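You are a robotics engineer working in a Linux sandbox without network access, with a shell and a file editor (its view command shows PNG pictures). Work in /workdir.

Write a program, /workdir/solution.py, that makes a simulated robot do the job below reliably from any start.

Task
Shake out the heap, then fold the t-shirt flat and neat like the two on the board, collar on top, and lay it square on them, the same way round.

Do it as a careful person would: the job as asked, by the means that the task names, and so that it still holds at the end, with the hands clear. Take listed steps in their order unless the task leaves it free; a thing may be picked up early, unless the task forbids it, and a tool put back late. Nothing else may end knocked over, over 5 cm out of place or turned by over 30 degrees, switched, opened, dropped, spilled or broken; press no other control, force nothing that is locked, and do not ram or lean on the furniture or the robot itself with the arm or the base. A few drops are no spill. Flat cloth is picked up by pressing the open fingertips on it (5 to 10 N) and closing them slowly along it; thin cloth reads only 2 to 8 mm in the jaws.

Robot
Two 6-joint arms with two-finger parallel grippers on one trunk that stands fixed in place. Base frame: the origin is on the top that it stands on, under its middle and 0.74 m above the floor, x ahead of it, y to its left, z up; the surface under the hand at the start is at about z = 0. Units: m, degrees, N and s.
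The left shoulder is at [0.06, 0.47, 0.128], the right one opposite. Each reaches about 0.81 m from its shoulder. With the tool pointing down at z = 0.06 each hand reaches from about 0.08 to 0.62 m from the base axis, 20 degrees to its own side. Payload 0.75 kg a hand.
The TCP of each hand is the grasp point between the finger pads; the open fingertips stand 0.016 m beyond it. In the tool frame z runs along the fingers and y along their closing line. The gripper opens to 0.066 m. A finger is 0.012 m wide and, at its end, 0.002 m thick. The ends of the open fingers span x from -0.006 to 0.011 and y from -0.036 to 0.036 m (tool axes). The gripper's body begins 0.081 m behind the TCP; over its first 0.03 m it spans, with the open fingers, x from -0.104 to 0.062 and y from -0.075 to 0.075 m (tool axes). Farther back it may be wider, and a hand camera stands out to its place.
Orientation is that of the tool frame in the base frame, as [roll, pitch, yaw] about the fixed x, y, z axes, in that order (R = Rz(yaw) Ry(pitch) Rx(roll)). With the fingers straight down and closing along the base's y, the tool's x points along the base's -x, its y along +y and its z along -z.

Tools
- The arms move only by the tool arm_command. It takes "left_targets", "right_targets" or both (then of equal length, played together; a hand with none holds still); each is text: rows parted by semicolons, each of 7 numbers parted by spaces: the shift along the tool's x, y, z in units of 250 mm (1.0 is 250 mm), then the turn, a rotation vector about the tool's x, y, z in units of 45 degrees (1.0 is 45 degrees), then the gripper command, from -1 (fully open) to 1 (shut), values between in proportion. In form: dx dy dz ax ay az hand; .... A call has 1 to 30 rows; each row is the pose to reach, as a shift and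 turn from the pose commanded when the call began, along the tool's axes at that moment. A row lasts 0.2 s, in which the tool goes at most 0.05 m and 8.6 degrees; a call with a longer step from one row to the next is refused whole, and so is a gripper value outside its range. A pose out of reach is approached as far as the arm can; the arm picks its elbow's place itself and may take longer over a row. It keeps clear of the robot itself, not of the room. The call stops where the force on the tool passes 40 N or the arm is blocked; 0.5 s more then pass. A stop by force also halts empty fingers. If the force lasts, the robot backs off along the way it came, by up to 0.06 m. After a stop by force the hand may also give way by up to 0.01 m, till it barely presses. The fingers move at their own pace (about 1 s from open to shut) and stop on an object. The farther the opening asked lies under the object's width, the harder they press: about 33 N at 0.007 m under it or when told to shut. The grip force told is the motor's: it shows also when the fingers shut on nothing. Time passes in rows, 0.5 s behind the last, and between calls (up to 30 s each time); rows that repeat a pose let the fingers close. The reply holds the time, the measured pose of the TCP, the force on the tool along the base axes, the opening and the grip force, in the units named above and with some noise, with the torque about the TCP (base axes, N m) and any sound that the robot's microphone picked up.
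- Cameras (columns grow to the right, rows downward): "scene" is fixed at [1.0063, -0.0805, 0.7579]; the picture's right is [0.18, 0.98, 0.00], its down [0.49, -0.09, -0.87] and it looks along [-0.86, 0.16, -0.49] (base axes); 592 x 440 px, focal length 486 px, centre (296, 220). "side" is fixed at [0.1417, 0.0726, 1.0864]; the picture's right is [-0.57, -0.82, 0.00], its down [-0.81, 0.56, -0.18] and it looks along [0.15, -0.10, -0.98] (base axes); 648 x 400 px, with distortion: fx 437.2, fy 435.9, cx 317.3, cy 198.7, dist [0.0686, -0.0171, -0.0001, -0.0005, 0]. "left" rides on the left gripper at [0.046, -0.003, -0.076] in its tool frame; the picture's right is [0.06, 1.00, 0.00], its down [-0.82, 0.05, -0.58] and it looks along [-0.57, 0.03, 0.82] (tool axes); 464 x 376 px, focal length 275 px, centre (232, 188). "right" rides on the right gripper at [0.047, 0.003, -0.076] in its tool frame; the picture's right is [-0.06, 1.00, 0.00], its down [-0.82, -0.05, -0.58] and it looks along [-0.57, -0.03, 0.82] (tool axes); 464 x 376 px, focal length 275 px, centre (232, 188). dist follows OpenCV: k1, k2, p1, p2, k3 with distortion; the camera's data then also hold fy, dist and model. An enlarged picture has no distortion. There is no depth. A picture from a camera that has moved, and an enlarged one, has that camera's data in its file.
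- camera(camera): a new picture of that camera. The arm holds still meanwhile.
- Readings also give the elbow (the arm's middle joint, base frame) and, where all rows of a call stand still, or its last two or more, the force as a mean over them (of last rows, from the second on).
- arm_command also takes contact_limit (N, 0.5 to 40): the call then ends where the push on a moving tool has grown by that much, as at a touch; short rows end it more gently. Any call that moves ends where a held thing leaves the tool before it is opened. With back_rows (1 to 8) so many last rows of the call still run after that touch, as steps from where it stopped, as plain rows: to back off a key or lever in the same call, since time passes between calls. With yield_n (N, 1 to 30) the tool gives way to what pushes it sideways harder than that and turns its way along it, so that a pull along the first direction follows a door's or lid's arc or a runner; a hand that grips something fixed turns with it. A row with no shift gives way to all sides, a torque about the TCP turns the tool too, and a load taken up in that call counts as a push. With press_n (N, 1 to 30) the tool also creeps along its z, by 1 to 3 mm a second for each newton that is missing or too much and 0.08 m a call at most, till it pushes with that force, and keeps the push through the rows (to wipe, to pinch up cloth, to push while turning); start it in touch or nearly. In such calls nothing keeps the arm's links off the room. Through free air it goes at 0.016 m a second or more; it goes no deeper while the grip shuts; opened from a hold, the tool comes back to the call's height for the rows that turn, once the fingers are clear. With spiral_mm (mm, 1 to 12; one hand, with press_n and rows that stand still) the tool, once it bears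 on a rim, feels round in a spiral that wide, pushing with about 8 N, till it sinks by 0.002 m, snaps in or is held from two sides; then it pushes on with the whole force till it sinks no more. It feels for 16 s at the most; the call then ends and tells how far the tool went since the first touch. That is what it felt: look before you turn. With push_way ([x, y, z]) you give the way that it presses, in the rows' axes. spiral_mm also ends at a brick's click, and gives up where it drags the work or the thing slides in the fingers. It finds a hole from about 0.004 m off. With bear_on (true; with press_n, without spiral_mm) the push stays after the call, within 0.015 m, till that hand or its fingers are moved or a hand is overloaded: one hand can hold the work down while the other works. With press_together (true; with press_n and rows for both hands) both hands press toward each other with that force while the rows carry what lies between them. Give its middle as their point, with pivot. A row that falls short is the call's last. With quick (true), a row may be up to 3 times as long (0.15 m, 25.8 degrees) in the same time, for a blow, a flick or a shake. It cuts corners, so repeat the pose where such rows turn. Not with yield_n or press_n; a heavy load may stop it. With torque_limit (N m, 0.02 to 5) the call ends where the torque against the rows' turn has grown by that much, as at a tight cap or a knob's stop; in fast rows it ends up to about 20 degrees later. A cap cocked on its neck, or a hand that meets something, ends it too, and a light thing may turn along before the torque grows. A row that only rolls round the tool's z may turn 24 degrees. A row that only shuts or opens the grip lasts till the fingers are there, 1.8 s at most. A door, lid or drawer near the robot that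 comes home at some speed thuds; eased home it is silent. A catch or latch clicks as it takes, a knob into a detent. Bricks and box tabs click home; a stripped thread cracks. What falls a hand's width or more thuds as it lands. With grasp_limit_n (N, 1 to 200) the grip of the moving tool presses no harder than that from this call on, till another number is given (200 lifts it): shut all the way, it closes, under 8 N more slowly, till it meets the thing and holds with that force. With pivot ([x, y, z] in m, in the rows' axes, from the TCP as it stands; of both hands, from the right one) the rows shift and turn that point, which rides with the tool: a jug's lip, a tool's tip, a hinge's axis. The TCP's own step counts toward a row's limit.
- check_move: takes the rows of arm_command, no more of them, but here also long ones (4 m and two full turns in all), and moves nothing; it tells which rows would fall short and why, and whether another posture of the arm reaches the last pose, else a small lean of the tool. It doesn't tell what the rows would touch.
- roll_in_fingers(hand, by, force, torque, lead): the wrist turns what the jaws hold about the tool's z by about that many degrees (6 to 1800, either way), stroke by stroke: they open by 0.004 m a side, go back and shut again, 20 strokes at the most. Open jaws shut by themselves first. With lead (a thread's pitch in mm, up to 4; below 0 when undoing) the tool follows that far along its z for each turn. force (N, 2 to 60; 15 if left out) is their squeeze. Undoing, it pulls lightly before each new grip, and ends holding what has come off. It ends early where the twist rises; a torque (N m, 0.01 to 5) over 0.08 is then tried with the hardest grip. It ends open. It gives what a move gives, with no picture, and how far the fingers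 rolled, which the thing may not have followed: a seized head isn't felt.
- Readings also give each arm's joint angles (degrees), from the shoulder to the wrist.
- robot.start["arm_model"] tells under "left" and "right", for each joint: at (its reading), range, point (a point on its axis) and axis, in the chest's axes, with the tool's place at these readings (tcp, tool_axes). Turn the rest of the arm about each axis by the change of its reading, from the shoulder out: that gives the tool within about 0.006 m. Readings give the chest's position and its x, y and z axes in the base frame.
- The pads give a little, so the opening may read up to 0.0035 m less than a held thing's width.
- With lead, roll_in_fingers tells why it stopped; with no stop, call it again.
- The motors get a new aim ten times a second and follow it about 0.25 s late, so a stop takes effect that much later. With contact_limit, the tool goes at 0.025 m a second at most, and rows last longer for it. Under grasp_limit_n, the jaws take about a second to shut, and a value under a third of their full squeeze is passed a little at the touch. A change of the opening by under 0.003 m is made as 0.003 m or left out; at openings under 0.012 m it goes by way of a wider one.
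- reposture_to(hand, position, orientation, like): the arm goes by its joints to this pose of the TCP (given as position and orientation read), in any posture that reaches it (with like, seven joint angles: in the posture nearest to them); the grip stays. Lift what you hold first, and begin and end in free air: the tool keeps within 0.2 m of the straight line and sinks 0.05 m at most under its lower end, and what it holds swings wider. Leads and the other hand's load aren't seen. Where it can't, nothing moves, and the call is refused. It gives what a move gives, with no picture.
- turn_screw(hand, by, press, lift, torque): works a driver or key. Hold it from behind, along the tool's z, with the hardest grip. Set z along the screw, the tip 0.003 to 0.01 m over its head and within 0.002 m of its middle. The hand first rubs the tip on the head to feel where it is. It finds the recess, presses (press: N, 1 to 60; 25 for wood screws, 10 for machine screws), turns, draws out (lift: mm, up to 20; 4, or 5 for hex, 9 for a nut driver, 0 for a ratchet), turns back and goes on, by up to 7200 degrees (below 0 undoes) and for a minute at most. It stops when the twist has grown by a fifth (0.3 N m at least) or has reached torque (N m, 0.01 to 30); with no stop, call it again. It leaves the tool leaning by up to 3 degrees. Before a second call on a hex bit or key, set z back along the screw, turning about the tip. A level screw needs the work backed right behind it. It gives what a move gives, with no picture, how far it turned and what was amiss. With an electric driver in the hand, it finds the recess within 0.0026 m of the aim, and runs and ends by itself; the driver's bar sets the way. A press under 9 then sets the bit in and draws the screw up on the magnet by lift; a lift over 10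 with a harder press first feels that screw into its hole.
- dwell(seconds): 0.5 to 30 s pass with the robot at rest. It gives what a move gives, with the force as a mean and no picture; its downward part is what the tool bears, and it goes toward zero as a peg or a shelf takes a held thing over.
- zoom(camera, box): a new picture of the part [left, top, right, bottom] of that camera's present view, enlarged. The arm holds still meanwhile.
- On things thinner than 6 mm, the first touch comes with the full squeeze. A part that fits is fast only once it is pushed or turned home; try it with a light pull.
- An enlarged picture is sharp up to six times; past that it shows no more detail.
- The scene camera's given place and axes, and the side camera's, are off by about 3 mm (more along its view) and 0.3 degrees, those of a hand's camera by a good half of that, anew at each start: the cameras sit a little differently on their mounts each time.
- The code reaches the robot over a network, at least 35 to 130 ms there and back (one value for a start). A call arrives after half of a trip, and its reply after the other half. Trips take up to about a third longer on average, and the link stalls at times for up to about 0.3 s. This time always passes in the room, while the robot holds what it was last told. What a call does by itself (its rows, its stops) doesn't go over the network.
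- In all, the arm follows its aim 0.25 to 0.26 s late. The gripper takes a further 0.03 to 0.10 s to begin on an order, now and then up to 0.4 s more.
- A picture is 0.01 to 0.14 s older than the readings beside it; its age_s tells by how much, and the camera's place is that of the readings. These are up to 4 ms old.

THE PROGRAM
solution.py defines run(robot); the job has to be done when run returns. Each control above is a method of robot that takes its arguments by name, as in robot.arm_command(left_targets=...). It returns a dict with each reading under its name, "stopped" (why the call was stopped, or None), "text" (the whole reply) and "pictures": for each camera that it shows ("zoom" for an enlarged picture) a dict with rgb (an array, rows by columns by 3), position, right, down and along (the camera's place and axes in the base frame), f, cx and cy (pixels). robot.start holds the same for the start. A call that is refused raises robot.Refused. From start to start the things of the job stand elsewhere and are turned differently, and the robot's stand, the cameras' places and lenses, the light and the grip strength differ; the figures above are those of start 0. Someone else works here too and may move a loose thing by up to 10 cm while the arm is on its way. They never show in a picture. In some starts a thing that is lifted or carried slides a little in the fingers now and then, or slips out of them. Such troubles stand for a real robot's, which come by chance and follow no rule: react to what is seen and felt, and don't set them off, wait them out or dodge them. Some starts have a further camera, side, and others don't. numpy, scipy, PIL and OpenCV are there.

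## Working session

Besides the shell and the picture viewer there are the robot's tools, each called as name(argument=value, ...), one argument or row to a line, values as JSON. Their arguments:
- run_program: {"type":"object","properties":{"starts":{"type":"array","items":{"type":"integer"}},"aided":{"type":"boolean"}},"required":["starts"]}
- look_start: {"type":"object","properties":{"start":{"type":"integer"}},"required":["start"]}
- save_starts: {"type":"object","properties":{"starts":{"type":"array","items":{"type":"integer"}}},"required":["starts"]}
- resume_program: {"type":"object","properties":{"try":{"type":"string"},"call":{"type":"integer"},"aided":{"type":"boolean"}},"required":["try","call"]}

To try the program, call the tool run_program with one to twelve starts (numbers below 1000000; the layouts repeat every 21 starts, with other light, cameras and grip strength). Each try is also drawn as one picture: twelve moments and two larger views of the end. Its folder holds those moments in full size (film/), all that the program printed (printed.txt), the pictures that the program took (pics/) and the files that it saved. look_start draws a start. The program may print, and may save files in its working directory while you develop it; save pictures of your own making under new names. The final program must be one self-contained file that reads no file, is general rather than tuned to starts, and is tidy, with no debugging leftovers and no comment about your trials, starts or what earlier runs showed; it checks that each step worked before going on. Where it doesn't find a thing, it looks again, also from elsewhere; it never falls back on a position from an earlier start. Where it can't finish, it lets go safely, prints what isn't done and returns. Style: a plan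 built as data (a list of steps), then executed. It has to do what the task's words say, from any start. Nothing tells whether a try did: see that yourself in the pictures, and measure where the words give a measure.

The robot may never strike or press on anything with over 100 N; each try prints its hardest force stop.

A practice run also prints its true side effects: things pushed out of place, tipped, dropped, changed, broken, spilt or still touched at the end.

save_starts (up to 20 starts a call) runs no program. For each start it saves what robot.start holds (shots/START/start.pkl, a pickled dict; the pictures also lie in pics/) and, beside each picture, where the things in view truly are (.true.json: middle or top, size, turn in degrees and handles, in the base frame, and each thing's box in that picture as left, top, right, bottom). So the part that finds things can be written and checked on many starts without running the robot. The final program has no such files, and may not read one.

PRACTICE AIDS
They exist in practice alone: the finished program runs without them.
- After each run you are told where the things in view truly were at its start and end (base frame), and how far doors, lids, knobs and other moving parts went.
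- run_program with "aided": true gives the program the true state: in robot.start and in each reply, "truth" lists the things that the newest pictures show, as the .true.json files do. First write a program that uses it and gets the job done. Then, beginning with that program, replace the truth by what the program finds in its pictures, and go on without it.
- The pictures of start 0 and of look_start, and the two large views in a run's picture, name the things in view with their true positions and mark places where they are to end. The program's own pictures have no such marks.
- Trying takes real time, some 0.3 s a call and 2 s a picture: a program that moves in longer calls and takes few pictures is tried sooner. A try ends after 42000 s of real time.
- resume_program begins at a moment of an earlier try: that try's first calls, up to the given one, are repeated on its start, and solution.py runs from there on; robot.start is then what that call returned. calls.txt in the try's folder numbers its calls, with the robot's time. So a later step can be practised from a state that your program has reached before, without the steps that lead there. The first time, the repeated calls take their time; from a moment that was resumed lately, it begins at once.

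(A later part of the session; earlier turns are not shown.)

```bash
cd /workdir; cat src/c_eyes.py src/d_shape.py
```

```text
def project(picture, points):
    offset = points - np.asarray(picture['position'])
    depth = np.maximum(offset @ picture['along'], 1e-3)
    x, y = offset @ picture['right'] / depth, offset @ picture['down'] / depth
    if picture.get('dist') is not None:
        k1, k2, p1, p2, k3 = picture['dist']
        r = np.minimum(x * x + y * y, 1.5)
        scale = 1 + k1 * r + k2 * r ** 2 + k3 * r ** 3
        x, y = x * scale + 2 * p1 * x * y + p2 * (r + 2 * x * x), y * scale + p1 * (r + 2 * y * y) + 2 * p2 * x * y
    return picture['f'] * x + picture['cx'], picture.get('fy', picture['f']) * y + picture['cy']


class Sight:
    """A picture laid out on the map at some height, with its light and tint measured against the table's."""

    def __init__(self, picture, height, robot_balls):
        self.eye, self.height = np.asarray(picture['position']), height
        rows, columns = picture['rgb'].shape[:2]
        screen = np.zeros((rows, columns), np.uint8)
        for centre, radius in robot_balls:
            depth = (centre - self.eye) @ picture['along']
            if depth > 0.02:
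                cv2.circle(screen, [int(w) for w in project(picture, centre)], int(picture['f'] * (radius + 0.03) / depth), 1, -1)
        u, v = (np.clip(w - 0.5, -1, 4000).astype(np.float32) for w in project(picture, raised(GRID, height)))
        self.seen = (u > 1) & (u < columns - 2) & (v > 1) & (v < rows - 2)
        image = cv2.remap(picture['rgb'].astype(np.float32), u, v, cv2.INTER_LINEAR, borderMode=cv2.BORDER_REPLICATE)
        image = cv2.GaussianBlur(image, (0, 0), 0.8) + 4
        near = image[self.seen & (distance(GRID, 0) < 0.4)]
        white = np.median(near[near.min(1) >= np.percentile(near.min(1), 60)], 0) if len(near) else np.full(3, 150)
        shade = np.log(image / white)
        self.light = shade.mean(2)
        self.tint = shade - self.light[..., None]
        self.strength = np.linalg.norm(self.tint, axis=2)
        dull = (self.light < -0.45) & (self.strength < 0.35)
        self.clear = self.seen & ~grown(dull & (cv2.remap(screen, u, v, cv2.INTER_NEAREST) > 0), 0.006)

    def coloured(self, tint):
        share = self.tint @ tint / (tint @ tint)
        off = np.linalg.norm(self.tint - share[..., None] * tint, axis=2)
        return self.seen & (share > 0.38) & (off < 0.45 * share * np.linalg.norm(tint)) & (self.light > -2.2)

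    def bare_table(self):
        """The smooth grey surface round the robot's foot."""
        plain = self.seen & (self.strength < 0.075) & (abs(self.light + 0.08) < 0.4)
        for field, blur, limit in ((self.light, 0.9, 0.011), (self.tint[..., 0] - self.tint[..., 2], 2.0, 0.006)):
            plain &= np.hypot(*np.gradient(cv2.GaussianBlur(field, (0, 0), blur))) < limit
        labels, _ = ndimage.label(depth_in(~grown(~grown(plain, 0.003), 0.003)) > 0.014)
        return grown(np.isin(labels, labels[distance(GRID, 0) < 0.22]) & (labels > 0), 0.021)


def closed(mask, by):
    """The mask with its narrow gaps and small holes filled."""
    labels, _ = ndimage.label(depth_in(grown(mask, by)) <= by)
    return mask | (labels == 0) | (np.bincount(labels.ravel()) * CELL ** 2 < 0.006)[labels]


def blobs(mask, least):
    labels, count = ndimage.label(mask)
    return [labels == i for i in 1 + np.flatnonzero(np.bincount(labels.ravel())[1:] * CELL ** 2 > least)]


def outline(mask):
    contours, _ = cv2.findContours(mask.astype(np.uint8), cv2.RETR_EXTERNAL, cv2.CHAIN_APPROX_NONE)
    return ORIGIN + CELL * max(contours, key=len)[:, 0, ::-1]


class View:
    """The shirt as it lies: where there is cloth, where its print shows, and where there is surely none."""

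    def __init__(self, cloth, marks, known, table, height):
        self.cloth, self.marks, self.bare, self.table, self.height = cloth, marks, known & table & ~cloth, table, height
        self.middle = GRID[cloth].mean(0)


def fused(sights, masks, gap=0):
    """The first camera has its say wherever it has a clear view; the next fills in. Hidden strips are bridged."""
    mask, known = np.zeros((2, CELLS, CELLS), bool)
    for sight, own in zip(sights, masks):
        mask |= own & ~known
        known |= sight.clear
    return closed(mask | (closed(mask, 0.06) & ~known), gap) if gap else mask


class Eyes:
    """Keeps the map of the table and finds the shirt on it."""

    def __init__(self, robot, arms):
        self.robot, self.arms = robot, arms
        self.cameras = [name for name in ('side', 'scene') if name in robot.start['pictures']]

    def sight(self, camera, height=0.005):
        body = [(centre, radius) for a, b, radius in MAST for centre in np.linspace(a, b, 14)]
        for hand in HANDS:
            centres, radii = balls(hand, self.arms.measured(hand)[None])
            body += zip(centres[0], radii)
        return Sight(self.robot.camera(camera=camera)['pictures'][camera], height, body)

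    def survey(self):
        """Learn the free table, the cloth's tint and which cloth is the heap."""
        sights = [self.sight(camera) for camera in self.cameras]
        table = largest(fused(sights, [sight.bare_table() for sight in sights], 0.012) | (distance(GRID, 0) < 0.1))
        if area(table) < 0.1:
            raise Trouble('the table is not seen')
        self.top = hull(table)
        inner = depth_in(self.top) > 0.03
        vivid = np.vstack([sight.tint[inner & sight.seen & (sight.light > -1.6) & (sight.strength > 0.4)] for sight in sights])
        if len(vivid) * CELL ** 2 < 0.003:
            raise Trouble('no cloth is seen')
        self.tint = np.median(vivid, 0)
        cloth = fused(sights, [sight.coloured(self.tint) for sight in sights])
        things = [blob for blob in blobs(closed(cloth, 0.008), 0.004) if area(blob & inner) > 0.004]
        if not things:
            raise Trouble('no heap is seen')
        heap = min(things, key=lambda blob: distance(GRID[blob].mean(0), SHOULDER['right'][:2]))
        self.elsewhere = grown(np.any([np.zeros_like(heap), *blobs(cloth & ~heap, 0.001)], 0), 0.015)
        self.table = closed(table | (grown(heap, 0.05) & self.top), 0.012) & (distance(GRID, 0) > MAST[0][2])
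        self.room = depth_in(self.table)
        self.arms.room = [(self.room, CLUTTER)]
        self.sweep = depth_in(self.table | ~inner)

    def has_moved(self, view, places):
        """Whether the cloth's outline near the places is no longer the view's."""
        now, near = self.look(view.height), np.any([distance(GRID, place[:2]) < 0.1 for place in places], 0)
        differs = (now.cloth & (depth_in(view.bare) > 0.012)) | (now.bare & (depth_in(view.cloth) > 0.012))
        return area(differs & near) > 0.0015

    def look(self, height=0.005):
        sights = [self.sight(camera, height) for camera in self.cameras]
        known = np.any([sight.clear for sight in sights], 0)
        cloth = fused(sights, [sight.coloured(self.tint) & ~self.elsewhere for sight in sights], 0.008)
        cloth = largest(cloth, cloth & self.top)
        if area(cloth) < 0.004:
            raise Trouble('the shirt is not seen')
        white = fused(sights, [sight.clear & (sight.light > -0.45) & (sight.strength < 0.2) for sight in sights])
        return View(cloth, white & (depth_in(cloth) > 0.008), known, self.table, height)


def inside(polygon, points):
    """How deep the points lie in a polygon and its mirror image."""
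    contour = polygon.astype(np.float32)
    return np.array([cv2.pointPolygonTest(contour, (abs(float(s)), float(t)), True) for s, t in points])


SAMPLES = lattice(0.31, 0.29, 0.0125)
IN_BODY = inside(np.vstack([BODY, (-0.1, 0.2), (-0.1, HEM)]), SAMPLES)
IN_SLEEVE = inside(SLEEVE, SAMPLES) > 0
SLEEVE_SWING = (distance(np.column_stack([abs(SAMPLES[:, 0]), SAMPLES[:, 1]]), ARMHOLE) < 0.135) & (abs(SAMPLES[:, 0]) > 0.135)
WEIGHTS = np.select([IN_BODY > 0, IN_SLEEVE, SLEEVE_SWING, IN_BODY > -0.06], [1, 0.6, 0, -1])


class Tip:
    """A corner of the cloth's outline: its place, the way into the cloth, and how far it stands out."""

    def __init__(self, place, inward, boldness=1.0):
        self.place, self.inward, self.boldness = place, unit(inward), boldness
        self.grip = place + INSET * self.inward


def tips(view):
    """The corners of the outline, the boldest first."""
    edge = outline(depth_in(depth_in(view.cloth) > 0.004) > -0.004)[::2]
    cloth = GRID[::2, ::2][view.cloth[::2, ::2]]
    apart = distance(edge[:, None], cloth)
    boldness = sum(0.5 - (apart < radius).sum(1) * (2 * CELL) ** 2 / (np.pi * radius ** 2) for radius in (0.04, 0.08))
    found = []
    for i in np.argsort(-boldness):
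        if boldness[i] > 0.12 and all(distance(edge[i], tip.place) > 0.07 for tip in found):
            found.append(Tip(edge[i], cloth[apart[i] < 0.05].mean(0) - edge[i], boldness[i]))
    return found


class Shirt(Frame):
    """The shirt's pattern laid over a view, and how well it fits. It is sought near a frame, if one is given.
    The part that would lie in the unseen region is known to be gathered or folded in."""

    def __init__(self, view, near, unseen):
        evidence = cv2.GaussianBlur((view.cloth * 1.0 - view.bare) * ~unseen, (0, 0), 2)
        used = WEIGHTS != 0

        def rate(place):
            return lookup(evidence, place(SAMPLES[used])) @ WEIGHTS[used] / (WEIGHTS[used] > 0).sum()

        def fitted(frame):
            frame, _ = best_frame(rate, frame.origin, frame.angle + np.arange(-15, 16, 3), 0.048, 0.012)
            return best_frame(rate, frame.origin, frame.angle + np.arange(-3, 3.1, 1), 0.009, 0.003)

        frame, rating = fitted(near or best_frame(rate, view.middle, range(0, 360, 10), 0.06, 0.02)[0])
        self.face_up = area(view.marks) > 0.0005
        self.sure = 1.0
        if near is None:
            turned, rival = fitted(Frame(frame.origin, frame.angle + 180))
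            self.sure = rating - rival
            if self.face_up:
                self.sure += np.clip(2 * frame.local(GRID[view.marks].mean(0))[1], -0.1, 0.1)
            if self.sure < 0:
                frame, self.sure = turned, -self.sure
        super().__init__(frame.origin, frame.angle)
        places = self.place(SAMPLES)
        cloth, bare = lookup(view.cloth, places), lookup(view.bare, places)
        counted = ~lookup(unseen, places)
        body = (IN_BODY > 0) & counted
        self.shown = body.sum() / (IN_BODY > 0).sum()
        self.lacking = (bare & body).sum() / body.sum()
        self.covered = (cloth & body).sum() / body.sum()
        self.stray = (cloth & lookup(view.table, places) & counted & (IN_BODY < -0.015) & ~SLEEVE_SWING).sum() / body.sum()
        self.edge = self.local(outline(view.cloth))

    def is_open(self):
        return self.shown > 0.58 and self.lacking < 0.12 and self.covered > 0.72 and self.stray < 0.03

    def hem_corner(self, side):
        near = self.edge[np.argmax(self.edge @ (side, -1.0))]
        return Tip(self.place(near), unit((-side, 1.0)) @ self.axes)

    def sleeve_tip(self, side):
        """The end of the sleeve on that side, or what stands out most there."""
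        armhole = ARMHOLE * (side, 1)
        apart = distance(self.edge, armhole)
        end = self.edge[np.argmax((self.edge - armhole) @ (2 * side, 0.25) + apart / 2 - (apart > 0.17))]
        return Tip(self.place(end), (armhole - (0.03 * side, 0.02) - end) @ self.axes)


def box(mask, angle):
    """The frame and size of the rectangle that fits a mask, turned near the angle, and how far anything sticks out of it."""
    def sides(frame):
        local = frame.local(outline(mask))
        middle, half = (local.min(0) + local.max(0)) / 2, np.ptp(local, axis=0) / 2
        share = (local - middle) / half
        return [local[(share[:, axis] * way > 0.4) & (abs(share[:, 1 - axis]) < 0.7)] for axis in (0, 1) for way in (-1, 1)]

    frame = Frame(GRID[mask].mean(0), angle)
    for _ in range(2):
        left, right = sides(frame)[:2]
        if min(len(left), len(right)) > 8:
            frame = Frame(frame.origin, frame.angle - np.degrees(np.mean([np.polyfit(e[:, 1], e[:, 0], 1)[0] for e in (left, right)])))
    if min(map(len, sides(frame))) < 4:
        raise Trouble('the cloth is not square')
    limits = np.array([np.median(e[:, axis]) for e, axis in zip(sides(frame), (0, 0, 1, 1))]).reshape(2, 2)
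    frame, size = Frame(frame.place(limits.mean(1)), frame.angle), np.ptp(limits, axis=1) + CELL
    return frame, size, (abs(frame.local(outline(mask))) - size / 2).max(0)


class Glimpse:
    """The pile as the hand camera shows it: the rays to its outline and the places of its print."""

    def __init__(self, sight, tint, fingertips, near):
        self.eye, self.pivot = sight.eye, fingertips
        red = sight.coloured(tint) & (distance(GRID, near) < 0.3)
        self.cloth = largest(closed(red, 0.012), red)
        if area(self.cloth) < 0.008:
            raise Trouble('the pile is not seen')
        self.middle = GRID[self.cloth].mean(0)
        self.marks = GRID[(depth_in(self.cloth) > 0.008) & (sight.light > -0.45) & (sight.strength < 0.2)]
        edge = outline(self.cloth)[::2]
        edge = edge[~lookup(grown(~sight.seen | ((sight.light < -1.05) & (sight.strength < 0.25)), 0.006), edge)]
        self.rays = raised(edge, sight.height) - sight.eye

    def places(self, tilt, height):
        """Where the rays meet a level, once the hand is turned by its unknown tilt."""
        turn = Rotation.from_rotvec(tilt)
        eye, rays = self.pivot + turn.apply(self.eye - self.pivot), turn.apply(self.rays)
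        return eye[:2] + rays[:, :2] * ((height - eye[2]) / rays[:, 2:])


def fit_pile(glimpses):
    """The pile's frame and size and the hand's tilt, from glimpses at different heights and places."""
    def misses(values):
        frame = Frame(values[:2], values[2])
        levels = [np.vstack([glimpse.places(values[5:], height) for glimpse in glimpses]) for height in (0.018, PILE_TOP - 0.01)]
        off = np.min([(abs(frame.local(level)) - values[3:5] / 2).max(1) for level in levels], 0)
        return np.r_[off, (values[3:5] - FOLDED) * 0.5, values[5:] * 0.1]

    first = glimpses[0]
    middle, _, angle = cv2.minAreaRect(first.places(np.zeros(3), PILE_TOP).astype(np.float32))
    if len(first.marks) < 20:
        raise Trouble('the way round of the pile is not seen')
    away = bearing(middle - first.marks.mean(0))
    guess = [*middle, away + wrap(angle - away, 90), *FOLDED, 0, 0, 0]
    fit = optimize.least_squares(misses, guess, loss='soft_l1', f_scale=0.002, x_scale=[1, 1, 300, 1, 1, 3, 3, 3])
    if np.median(abs(fit.fun)) > 0.005 or abs(fit.x[3:5] - FOLDED).max() > 0.03:
        raise Trouble('the pile is not made out')
    return Frame(fit.x[:2], fit.x[2]), fit.x[3:5], fit.x[5:]
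```

```bash
cd /workdir; cat src/e_hands.py
```

```text
PARK = {'left': pose((0.31, 0.52, 0.28), opening=JAWS), 'right': pose((0.27, -0.48, 0.28), opening=JAWS)}


def stop(places, speed=0.25, turn=0, point=(0, 0)):
    """A place for each hand on a route. The jaws turn by turn, and the fingers point that many degrees aside."""
    return dict(places=places, speed=speed, turn=turn, point=np.asarray(point))


def line_turn(before, after):
    """How far the line between the hands turns."""
    return wrap(bearing(np.subtract(after['left'], after['right'])) - bearing(np.subtract(before['left'], before['right'])))


class Hands:
    """Pinches, carries and lets go of cloth, in poses that keep clear of the robot and the room."""

    def __init__(self, arms, eyes):
        self.arms, self.eyes = arms, eyes

    def holding(self):
        return [hand for hand in HANDS if self.arms.holds(hand)]

    def check(self, hands):
        if not all(self.arms.holds(hand) for hand in hands):
            raise Trouble('the cloth slipped out')

    def cheapest(self, options):
        """Of each hand's poses with their costs, the cheapest with room to spare, and the cost."""
        short = {}
        for hand, (poses, costs) in options.items():
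            gap = clearance(hand, poses, self.arms.room)
            costs = costs + 60 * np.maximum(0.025 - gap, 0) + 1000 * (gap < 0)
            best = np.argsort(costs)[:24]
            short[hand] = poses[best], costs[best]
        picks = np.array(list(itertools.product(*(range(len(costs)) for _, costs in short.values()))))
        poses = {hand: short[hand][0][picks[:, i]] for i, hand in enumerate(short)}
        total = sum(short[hand][1][picks[:, i]] for i, hand in enumerate(short))
        if len(short) == 2:
            gap = gap_between(poses)
            total = total + 60 * np.maximum(0.04 - gap, 0) + 1000 * (gap < 0.012)
        if total.min() >= 1000:
            raise Trouble('there is no room for the hands')
        return {hand: poses[hand][total.argmin()] for hand in poses}, total.min()

    def pinches(self, targets, ends=None, turn=0, leeway=90, surface=0.0, kept=()):
        """Poses that pinch at each hand's (place, way of closing) and can go on, turning, to its end; and their cost."""
        options = {hand: (self.arms.aim[hand][None], np.zeros(1)) for hand in kept}
        for hand, (place, way) in targets.items():
            twist, lean, flip = np.array(list(itertools.product(range(-leeway, leeway + 1, 15), range(-45, 46, 9), (0, 180)))).T
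            closing = raised(heading(bearing(way) + twist + flip), 0)
            fingers = Rotation.from_rotvec(closing * lean[:, None], degrees=True).apply((0, 0, -1))
            poses = poses_from(hand, raised(place, surface + 0.004), np.stack([np.cross(closing, fingers), closing, fingers], -1), PINCH)
            later = poses[:, ROLL] - turn + (wrap(azimuth(hand, ends[hand]) - azimuth(hand, place)) if ends else 0)
            options[hand] = poses, abs(twist) / 35 + abs(lean) / 25 + (poses[:, ROLL] / 130) ** 2 + (later / 130) ** 4
        poses, cost = self.cheapest(options)
        return {hand: poses[hand] for hand in targets}, cost

    def pinch(self, poses, view):
        """Press the open fingertips on the cloth and shut them, once it is sure that the cloth still lies as in the view."""
        high, low = ({hand: changed(p, z=p[Z] + height) for hand, p in poses.items()} for height in (0.15, 0.035))
        self.arms.move(*self.release(poses), leg(high, 0.7, swing=True), leg(low, 0.4))
        if not self.holding() and self.eyes.has_moved(view, poses.values()):
            raise Miss('the shirt was moved')
        down = {hand: changed(p, xy=2 * p[:2] - self.arms.measured(hand)[:2], z=p[Z] + 0.002) for hand, p in poses.items()}
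        shut = {hand: changed(p, opening=0) for hand, p in down.items()}
        self.arms.move(leg(down, 0.12), leg(down, rows=3), leg(shut), press_n=7)
        if set(poses) - set(self.holding()):
            raise Miss('a pinch caught no cloth')

    def route(self, stops, start=None):
        """Legs through the stops, and their cost. The jaws of two hands turn with the line between them."""
        last, legs, total = dict(start or self.arms.aim), [], 0
        twisted = dict.fromkeys(HANDS, 0)
        tilt, share, twist = np.array(list(itertools.product(range(-50, 121, 10), (0, 0.5, 1), (0, -20, 20, -45, 45, -80, 80, -120, 120)))).T
        for places, speed, turn, point in (s.values() for s in stops):
            options, rolls = {}, {}
            for hand, place in places.items():
                lean, forward = Frame((0, 0), azimuth(hand, place)).local(point)
                rolls[hand] = last[hand][ROLL] - twisted[hand] + wrap(azimuth(hand, place) - azimuth(hand, last[hand])) - turn
                poses = changed(np.tile(pose(place), (len(tilt), 1)), tilt=tilt, lean=lean * share, roll=rolls[hand] + twist)
                costs = abs(twist) / 30 + abs(tilt - last[hand][TILT]) / 90 + abs(lean) * (1 - share) / 35
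                options[hand] = poses, costs + abs(tilt - forward - max(200 * place[Z] - 40, 0)) / 35
            poses, cost = self.cheapest(options)
            twisted.update({hand: poses[hand][ROLL] - rolls[hand] for hand in poses})
            legs.append(leg(poses, speed))
            last.update(poses)
            total += cost
        return legs, total

    def carry(self, stops):
        self.arms.move(*self.route(stops)[0])
        self.check(stops[0]['places'])

    def hoist(self, places, turn=0):
        """Lift the cloth, let it hang from the places, and shake it."""
        now = {hand: self.arms.aim[hand][:3] for hand in places}
        clear = {hand: raised(p[:2], max(p[Z], 0.16)) for hand, p in now.items()}
        half = {hand: (clear[hand] + places[hand]) / 2 for hand in places}
        for hand, place in half.items():
            place[:2] += heading(azimuth(hand, place)) * max(0.23 - distance(place[:2], SHOULDER[hand][:2]), 0)
        legs, _ = self.route([stop(clear, 0.35), stop(half, 0.5, turn / 2), stop(places, 0.5, turn / 2)])
        up = legs[-1]['poses']
        down = {hand: changed(p, z=p[Z] - 0.12) for hand, p in up.items()}
        self.arms.move(*legs, *[leg(down, 0.7), leg(up, 0.7)] * 2)
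        self.check(places)

    def release(self, hands):
        """Legs that open the jaws and rise out of the cloth."""
        here = {hand: changed(self.arms.aim[hand], opening=max(self.arms.aim[hand][OPENING], PINCH)) for hand in hands}
        legs = [leg(here)] if any(self.arms.aim[hand][OPENING] == 0 for hand in hands) else []
        if any(p[Z] < 0.15 for p in here.values()):
            legs.append(leg({hand: changed(p, z=p[Z] + 0.04) for hand, p in here.items()}, 0.2))
            legs.append(leg({hand: changed(p, z=max(p[Z] + 0.04, 0.17)) for hand, p in here.items()}, 0.6))
        return legs

    def park(self, hands=HANDS):
        """Let go and get out of the cameras' way."""
        if any(distance(self.arms.aim[hand][:3], PARK[hand][:3]) > 0.01 for hand in hands):
            self.arms.move(*self.release(hands), leg({hand: PARK[hand] for hand in hands}, 0.7, swing=True))


class Sites:
    """Finds the places on the table that leave the most room for each piece of work."""

    def __init__(self, eyes):
        self.room, self.sweep, self.off_mast = eyes.room, eyes.sweep, 4 * (distance(GRID, 0) - MAST[0][2])
        self.access = {hand: self.access_map(hand) for hand in HANDS}
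        self.reach = {hand: 0.75 - distance(GRID, SHOULDER[hand][:2]) for hand in HANDS}
        self.middle = GRID.reshape(-1, 2)[np.min([self.room, *self.access.values()], 0).argmax()]

    def access_map(self, hand):
        """How deep each place lies in the part of the table where the hand can pinch."""
        places = raised(GRID[3::6, 3::6].reshape(-1, 2), 0.005)
        good = np.zeros(len(places), bool)
        for tilt, roll in ((0, 0), (0, 90), (20, 0), (40, 0)):
            good |= clearance(hand, np.hstack([places, np.tile((tilt, 0, roll, 0), (len(places), 1))]), [(self.room, CLUTTER)]) > 0
        return 3 * depth_in(np.kron(good.reshape(CELLS // 6, -1), np.ones((6, 6))) > 0)

    def roomiest(self, needs, angles, reach):
        """The frame that best meets needs of (map, local places, least depth), and the margin that is left."""
        def rate(place):
            margins = [lookup(field, place(points)).min(1) - least for field, points, least in needs]
            return -0.01 * np.log(np.exp(np.divide(margins, -0.01).clip(-50, 50)).sum(0))

        frame, _ = best_frame(rate, self.middle, angles, reach, 0.025)
        return best_frame(rate, frame.origin, frame.angle + np.arange(-6, 7, 3), 0.02, 0.005)

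    @functools.cache
    def lane(self, hand, length):
        """Where one hand can trail that length of cloth along the table. It ends at the origin, and t runs to the tail."""
        tail = lattice(0.06, 0.09, 0.045) + (0, length - 0.02)
        return self.roomiest([(self.room, np.vstack([tail, lattice(0.05, 0.1, 0.05) + (0, 0.18)]), 0), (self.room, (0, 0), 0.03),
                              (self.access[hand], (0, 0), 0), (self.reach[hand], (0, length), 0.02),
                              (self.access[other(hand)], tail, 0)], range(-70, 1, 10) if hand == 'left' else range(40, 111, 10), 0.4)[0]

    def landing(self, width):
        """Where both hands can draw the shirt out. They end on either side of the origin, and t runs to the tail."""
        corner = (0.24 if width < 0.33 else 0.15, 0.28)
        needs = [(self.off_mast, lattice(width / 2, 0.01, 0.02), 0), (self.sweep, lattice(0.16, 0.15, 0.05) + (0, 0.2), -0.025),
                 (self.sweep, np.add(corner, [(0, 0), (0, 0.12)]), 0.01), (self.room, (-0.11, 0.28), -0.01),
                 (self.access['right'], corner, 0), (self.access['left'], corner, 0)]
        for hand, s in zip(HANDS, (-width / 2, width / 2)):
            needs += [(self.access[hand], (s, 0), 0), (self.room, (s, 0), 0), (self.reach[hand], (s, 0.36), 0.02),
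                      (-3 * self.reach[hand], lattice(0.01, 0.15, 0.05) + (s, 0.2), -3 * 0.58)]
        return self.roomiest(needs, range(-20, 61, 10), 0.25)[0]

    def berths(self):
        """Where the shirt can lie and be folded, its hem toward the left arm and its near side at s > 0; and the margins."""
        swept = np.vstack([lattice(0.17, 0.215, 0.04) - (0.06, 0), lattice(0.04, 0.08, 0.04) + (-0.28, 0.11)])
        needs = [(self.room, lattice(0.1, 0.215, 0.035), -0.005), (self.sweep, swept, -0.025), (self.off_mast, swept, 0),
                 (self.room, [(-0.15, -0.2), (-0.245, 0.12)], 0.005),
                 (self.access['left'], [(-0.15, -0.2), (0.14, -0.2), (0, -0.21)], 0.01), (self.reach['left'], [(-0.26, -0.2), (0, 0.14)], 0),
                 (self.access['right'], [(-0.245, 0.12), (0.12, 0.12), (0, -0.21)], 0), (self.reach['right'], (-0.22, 0.12), 0.04)]
        return [self.roomiest(needs, [angle], 0.2) for angle in range(-78, -41, 6)]
```

```bash
cd /workdir; cat src/f_job.py
```

```text
HALF_WIDTH, LENGTH = 0.1, 0.236  # where the folds are made
GATHER, LEAD, SLACK = 0.012, 0.55, 0.08
HEAP_TOP, HEAP_AREA = 0.09, 0.05
HEM_END, LEAN_FOLD = -1, 35
SIDE_GRIPS = {'left': np.array([0.152, -0.205]), 'right': np.array([0.245, 0.12])}


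def require(condition, complaint):
    if not condition:
        raise Trouble(complaint)


def cheapest_of(plan, choices, complaint='there is no way to take hold of the shirt'):
    """Of the choices that can be planned, the plan that costs least. A plan begins with its cost."""
    plans = []
    for choice in choices:
        with contextlib.suppress(Trouble):
            plans.append(plan(*choice))
    require(plans, complaint)
    return min(plans, key=lambda plan: plan[0])


def fold_stops(frame, starts, ends, base):
    """Stops that carry each hand's grip over a fold, from its start to its end in the frame."""
    def places(share, height):
        return {hand: raised(frame.place(start + (ends[hand] - start) * share), base + height * distance(ends[hand], start) / 2)
                for hand, start in starts.items()}

    back = LEAN_FOLD * unit(sum(starts.values()) - sum(ends.values())) @ frame.axes
    return [stop(places(0.12, 0.35), 0.15), stop(places(0.5, 0.85), 0.2, point=back / 2),
            stop(places(0.85, 0.35), 0.2, point=back), stop(places(1, 0), 0.12, point=back)]


def near_ends(berth, grips):
    """Where the hands end when they draw the shirt into its berth by the grips on its near side."""
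    rises = {hand: s - grips['left'][0] + 0.035 for hand, (s, _) in grips.items()}
    return {hand: raised(berth.place((s - 0.37 * rises[hand], t)), rises[hand]) for hand, (s, t) in grips.items()}


def near_fold(shirt, grips):
    """Stops that fold the held side over the body."""
    starts, ends = ({hand: np.array([HALF_WIDTH + way * (s - GATHER - HALF_WIDTH), t]) for hand, (s, t) in grips.items()} for way in (1, -1))
    return fold_stops(shirt, starts, ends, 0.012)[1:]


class Job:
    """The steps of the job. Each checks its result and raises Trouble if it falls short."""

    def __init__(self, robot):
        self.arms = Arms(robot)
        self.eyes = Eyes(robot, self.arms)
        self.hands = Hands(self.arms, self.eyes)
        self.tried = []

    def look(self, height=0.005):
        self.hands.park()
        self.view = self.eyes.look(height)
        return self.view

    def fold_plan(self, frame, starts, ends, base):
        """The cost, the pinches and the stops of a fold."""
        way = (sum(ends.values()) - sum(starts.values())) @ frame.axes
        poses, cost = self.hands.pinches({hand: (frame.place(start), way) for hand, start in starts.items()},
                                         {hand: frame.place(end) for hand, end in ends.items()})
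        stops = fold_stops(frame, starts, ends, base)
        return cost + self.hands.route(stops, poses)[1] / 3, poses, stops

    def far_plan(self, shirt, grips):
        return self.fold_plan(shirt, grips, {hand: np.array([-2 * (HALF_WIDTH + GATHER) - s, t]) for hand, (s, t) in grips.items()}, 0.012)

    def across_plan(self, strip, size):
        def plan(side):
            start = HEM_END * (size[1] / 2 - INSET)
            starts, ends = ({hand: np.array([s * side * (size[0] / 2 - 0.028), t]) for hand, s in zip(HANDS, (-1, 1))}
                            for t in (start, 2 * HEM_END * (LENGTH - size[1] / 2 + GATHER) - start))
            return self.fold_plan(strip, starts, ends, 0.025)

        return cheapest_of(plan, [(-1,), (1,)])

    def rehearse(self, berth, margin):
        """What it costs to make all the folds at a berth."""
        cost = self.hands.route([stop(near_ends(berth, SIDE_GRIPS)), *near_fold(berth, SIDE_GRIPS)], PARK)[1] / 3
        cost += self.far_plan(berth, {hand: grip * (-1, 1) for hand, grip in SIDE_GRIPS.items()})[0]
        return cost + self.across_plan(berth, (2 * HALF_WIDTH, COLLAR - HEM))[0] - 400 * margin, berth

    def survey(self):
        self.hands.park()
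        self.eyes.survey()
        self.sites = Sites(self.eyes)
        _, self.berth = cheapest_of(self.rehearse, self.sites.berths(), 'there is no room to fold the shirt')

    def pick_up(self):
        """Take a heap by its top. Take a shirt that lies lower, or a heap that was missed, by a corner."""
        def plan(hand, tip, surface):
            poses, cost = self.hands.pinches({hand: (tip.grip, tip.inward)}, surface=surface)
            tries = sum(distance(place, tip.grip) < 0.04 for place in self.tried)
            return cost / 10 - tip.boldness + tries + distance(tip.grip, SHOULDER[hand][:2]), poses, tip

        if len(self.tried) % 3 == 0 and area(self.look(HEAP_TOP / 2).cloth) < HEAP_AREA:
            top = GRID.reshape(-1, 2)[depth_in(self.view.cloth).argmax()]
            choices = itertools.product(HANDS, [Tip(top, (0, 0))], [HEAP_TOP])
        else:
            choices = itertools.product(HANDS, tips(self.look()), [0])
        _, poses, tip = cheapest_of(plan, choices)
        self.tried.append(tip.grip)
        self.hands.pinch(poses, self.view)

    def trail(self, length):
        """Shake the shirt in one hand and trail it along the table. It hangs about that long."""
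        self.hands.park([other(self.holder)])
        self.tail = lane = self.sites.lane(self.holder, length)
        self.hands.hoist({self.holder: raised(lane.place((0, length - 0.1)), length + 0.13)})
        self.hands.carry([stop({self.holder: raised(lane.place((0, length)), length + 0.03)}, 0.4),
                          stop({self.holder: raised(lane.origin, 0.07)}, 0.3)])
        self.view = self.eyes.look()

    def shake_out(self):
        """Pick the shirt up, unless it still hangs from a hand, and shake it; then shake it by the corner that hung lowest."""
        if not any(self.arms.aim[hand][Z] > 0.12 for hand in self.hands.holding()):
            self.pick_up()
        self.holder = self.hands.holding()[0]
        self.trail(0.33 if len(self.tried) == 1 else 0.46)
        self.regrip(self.holder)
        self.trail(0.48)

    def regrip(self, keeper):
        """Take the corner that trails farthest, at best while the keeper holds on."""
        def plan(kept, tip):
            free, held, far = other(kept), self.arms.aim[kept][:2], self.tail.local(tip.place)[1]
            require(far > 0.08 and distance(tip.grip, held) > 0.15 and lookup(self.eyes.room, tip.grip) > 0, 'no corner trails')
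            turn = wrap(125 - bearing(tip.grip - held) + 180 * (free == 'right'))
            poses, cost = self.hands.pinches({free: (tip.grip, tip.inward)}, turn=turn, kept=[kept])
            return cost / 20 - tip.boldness - 2 * far + 0.3 * (kept != keeper), free, poses

        _, self.holder, poses = cheapest_of(plan, itertools.product(self.hands.holding(), tips(self.view)))
        self.hands.pinch(poses, self.view)

    def lay(self, ends, way, drop, slack=0.0):
        """Hang the shirt from both hands, shake it, and draw it onto the table, where it trails the ends in the given way.
        It hangs that far down. With slack, the hands come down on their ends from that height, which draws its tail nearer."""
        low = min(end[Z] for end in ends.values())

        def places(height, out):
            def at(aside, ahead):
                return {hand: end + raised(Frame((0, 0), bearing(way)).place((aside, ahead + LEAD * (end[Z] - low))), height - low)
                        for hand, end in ends.items()}

            for aside, ahead in sorted(lattice(0.1, 0.3, 0.01), key=lambda shift: abs(shift) @ (2, 1)):
                there = at(aside, out + ahead)
                if all(distance(there[hand], SHOULDER[hand]) < 0.77 and distance(there[hand][:2], SHOULDER[hand][:2]) > 0.23 for hand in HANDS):
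                    return there
            raise Trouble('there is no room to hang the shirt')

        hanging = places(0.49, 0.25)
        self.hands.hoist(hanging, line_turn({hand: self.arms.aim[hand][:2] for hand in HANDS}, {hand: hanging[hand][:2] for hand in HANDS}))
        above = {hand: end + (0, 0, slack) for hand, end in ends.items()}
        self.hands.carry([stop(places(drop + 0.06, 0.42), 0.35), stop(places(drop, 0.4), 0.2), stop(above, 0.25), stop(ends, 0.2)])
        self.view = self.eyes.look()

    def landing(self, width):
        """The place where both hands draw the shirt out, and their ends."""
        frame = self.sites.landing(width)
        return frame, {hand: raised(frame.place((s, 0)), 0.03) for hand, s in zip(HANDS, (-width / 2, width / 2))}

    def draw_out(self, by_hem=False):
        """Lay the shirt from both hands. Tells whether it then lies open."""
        self.tail, ends = self.landing(min(distance(self.arms.aim['left'][:3], self.arms.aim['right'][:3]), 0.52))
        self.lay(ends, self.tail.axes[1], 0.38, SLACK)
        self.unseen, self.folded = self.tail.local(GRID)[..., 1] < 0.01, False
        self.shirt = Shirt(self.view, Frame(self.tail.place((0, 0.16)), self.tail.angle) if by_hem else None, self.unseen)
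        return self.shirt.is_open()

    def spread(self):
        """Change grips, corner by corner, till the shirt lies open."""
        for kept in ('left', 'left', 'right', 'left', 'right'):
            self.regrip(kept)
            if self.draw_out():
                return
        raise Trouble('the shirt does not open')

    def hold_plan(self, shirt, side, by_sleeve):
        """The cost and the pinches of taking a hem corner with the left hand, and its sleeve or the other hem corner with the right."""
        corners = {'left': shirt.hem_corner(side), 'right': shirt.sleeve_tip(side) if by_sleeve else shirt.hem_corner(-side)}
        require(all(lookup(self.eyes.room, tip.grip) > 0 for tip in corners.values()), 'those corners cannot be taken')
        places = {hand: tip.grip for hand, tip in corners.items()}
        s, t = shirt.local(places['right']) * (side, 1)
        grips = {'left': SIDE_GRIPS['left'], 'right': (SIDE_GRIPS['right'][0] if lookup(grown(self.unseen, 0.06), places['right']) else s, t)}
        ends = near_ends(self.berth, grips) if by_sleeve else self.landing(distance(*places.values()))[1]
        turn = line_turn(places, {hand: end[:2] for hand, end in ends.items()})
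        require(abs(turn) < 135, 'the arms would cross')
        poses, cost = self.hands.pinches({hand: (place, shirt.axes[1 - by_sleeve]) for hand, place in places.items()}, ends, turn)
        ends_face_up = shirt.face_up == ((side > 0) == by_sleeve)
        return cost + 10 * ends_face_up + 25 * (not by_sleeve), poses, grips if by_sleeve else None

    def fold_first_side(self):
        """Take the shirt edge by edge till it lies face down in its berth, and fold the held side in."""
        choices = list(itertools.product((-1, 1), (True, False)))
        for turn in range(5):
            self.shirt = shirt = Shirt(self.look(), self.shirt, self.unseen)
            require(shirt.is_open(), 'the shirt does not lie open')
            if self.folded and not shirt.face_up and shirt.edge[:, 0].max() < HALF_WIDTH + 0.035:
                return
            _, poses, grips = cheapest_of(functools.partial(self.hold_plan, shirt), [(-1, True)] if self.folded else choices)
            self.hands.pinch(poses, self.view)
            if grips:
                self.lay(near_ends(self.berth, grips), -self.berth.axes[0], 0.34)
                self.unseen, self.folded = self.berth.local(GRID)[..., 0] > 0.05, True
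                self.shirt = shirt = Shirt(self.view, self.berth, self.unseen)
                self.hands.carry(near_fold(shirt, {hand: (s, shirt.local(self.arms.aim[hand][:2])[1]) for hand, (s, _) in grips.items()}))
            else:
                self.draw_out(by_hem=True)
                choices = [(-1, True), (1, True)]
        raise Trouble('the shirt does not come to lie face down')

    def fold_second_side(self):
        shirt = Shirt(self.look(), self.shirt, self.unseen)
        corners = {'left': shirt.hem_corner(-1), 'right': shirt.sleeve_tip(-1)}
        _, poses, stops = self.far_plan(shirt, {hand: shirt.local(tip.grip) for hand, tip in corners.items()})
        self.hands.pinch(poses, self.view)
        self.hands.carry(stops)
        self.bundle, self.size, jutting = box(self.look().cloth, shirt.angle)
        require(abs(self.size[0] - FOLDED[0]) < 0.022 and jutting[0] < 0.02, 'the sides are not folded in neatly')

    def fold_across(self):
        """Fold the hem up to the shoulders."""
        self.bundle, self.size, _ = box(self.look().cloth, self.bundle.angle)
        _, poses, stops = self.across_plan(self.bundle, self.size)
        self.hands.pinch(poses, self.view)
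        self.hands.carry(stops)
        self.bundle, self.size, jutting = box(self.look().cloth, self.bundle.angle + 180 * (HEM_END > 0))
        require(abs(self.size - FOLDED).max() < 0.022 and jutting.max() < 0.02, 'the shirt is not folded square')

    def glimpse(self, place, back, height, aside=0):
        """Look at a place with the left hand's camera, from nearer its shoulder."""
        spot = Frame(place, azimuth('left', place)).place((aside, -back))
        there = {'left': pose(raised(spot, height), tilt=-8, opening=JAWS)}
        self.arms.move(leg(there, 0.5, swing=True), leg(there, rows=2))
        return Glimpse(self.eyes.sight('left', PILE_TOP - 0.005), self.eyes.tint, self.arms.measured('left')[:3], place)

    def find_pile(self):
        """Find the pile with the left hand's camera, first where the fixed cameras saw other cloth."""
        guesses = sorted((GRID[blob].mean(0) for blob in blobs(self.eyes.elsewhere & grown(self.eyes.top, 0.1), 0.004)), key=np.linalg.norm)
        guesses = [place for place in guesses if distance(place, SHOULDER['left'][:2]) < 0.65][:1]
        for guess in guesses + [SHOULDER['left'][:2] + 0.45 * heading(angle) for angle in (-135, -165, -110)]:
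            with contextlib.suppress(Trouble):
                middle = self.glimpse(guess, 0.2, 0.27).middle
                views = ((0.2, 0.27, 0.08), (0.2, 0.27, -0.08), (0.15, 0.12, 0))
                self.note_pile(fit_pile([self.glimpse(middle, *view) for view in views])[0])
                return self.hands.park()
        raise Trouble('the pile is not found')

    def note_pile(self, pile):
        self.pile = pile
        low = (abs(pile.local(GRID)) < FOLDED / 2 + 0.09).all(-1)
        self.arms.room = [(self.eyes.room, PILE_TOP), (depth_in(self.eyes.table | low), CLUTTER)]

    def stack(self):
        """Take the folded shirt by its fold, turn it over and lay it on the pile, collar first."""
        pile, (bundle, (_, length), _) = self.pile, box(self.look().cloth, self.bundle.angle)
        edge = INSET - length / 2
        swing = azimuth('left', pile.origin) - azimuth('left', bundle.origin)
        turn = swing + wrap(pile.angle + 180 * (HEM_END < 0) - bundle.angle - swing)
        poses, _ = self.hands.pinches({'left': (bundle.place((0, edge)), bundle.axes[1])}, {'left': pile.origin}, turn, leeway=0)
        self.hands.pinch(poses, self.view)
        high = PILE_TOP + length + 0.02
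        first, last = bundle.place((0, edge + 0.6 * length)), pile.place((0, length / 2 + 0.05))
        shoulder = SHOULDER['left'][:2]
        angles = np.linspace(azimuth('left', first), azimuth('left', last), 5)
        arc = shoulder + heading(angles) * np.array([0, 0.29, 0.29, 0.29, distance(last, shoulder)])[:, None]
        stops = [stop({'left': raised(first, high - 0.04)}, 0.2)]
        stops += [stop({'left': raised(place, high)}, 0.2, turn / 4) for place in arc[1:]]
        stops += [stop({'left': raised(last, high - 0.06)}, 0.1),
                  stop({'left': raised(pile.place((0, edge + GATHER)), PILE_TOP + 0.02)}, 0.12)]
        self.hands.carry(stops)
        self.hands.park()


# The steps: what each does, how, and the step to go back to if it goes wrong.
PLAN = [('look the table over', Job.survey, 0),
        ('shake out the heap', Job.shake_out, 1),
        ('spread the shirt', Job.spread, 1),
        ('fold one side in', Job.fold_first_side, 1),
        ('fold the other side in', Job.fold_second_side, 1),
        ('fold the shirt across', Job.fold_across, 1),
        ('find the pile', Job.find_pile, 6),
        ('lay the shirt on the pile', Job.stack, 1)]
SETBACKS = 14


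def run(robot):
    job, index, setbacks = Job(robot), 0, 0
    while index < len(PLAN) and setbacks <= SETBACKS:
        name, step, fallback = PLAN[index]
        try:
            step(job)
            index += 1
        except Trouble as trouble:
            print(f'Could not {name}: {trouble}.')
            setbacks += 1
            if not isinstance(trouble, Miss) or step is Job.spread:
                index = fallback
    with contextlib.suppress(Trouble):
        job.hands.park()
    print('Not done: ' + ', '.join(name for name, *_ in PLAN[index:]) + '.' if index < len(PLAN) else 'Done.')
```

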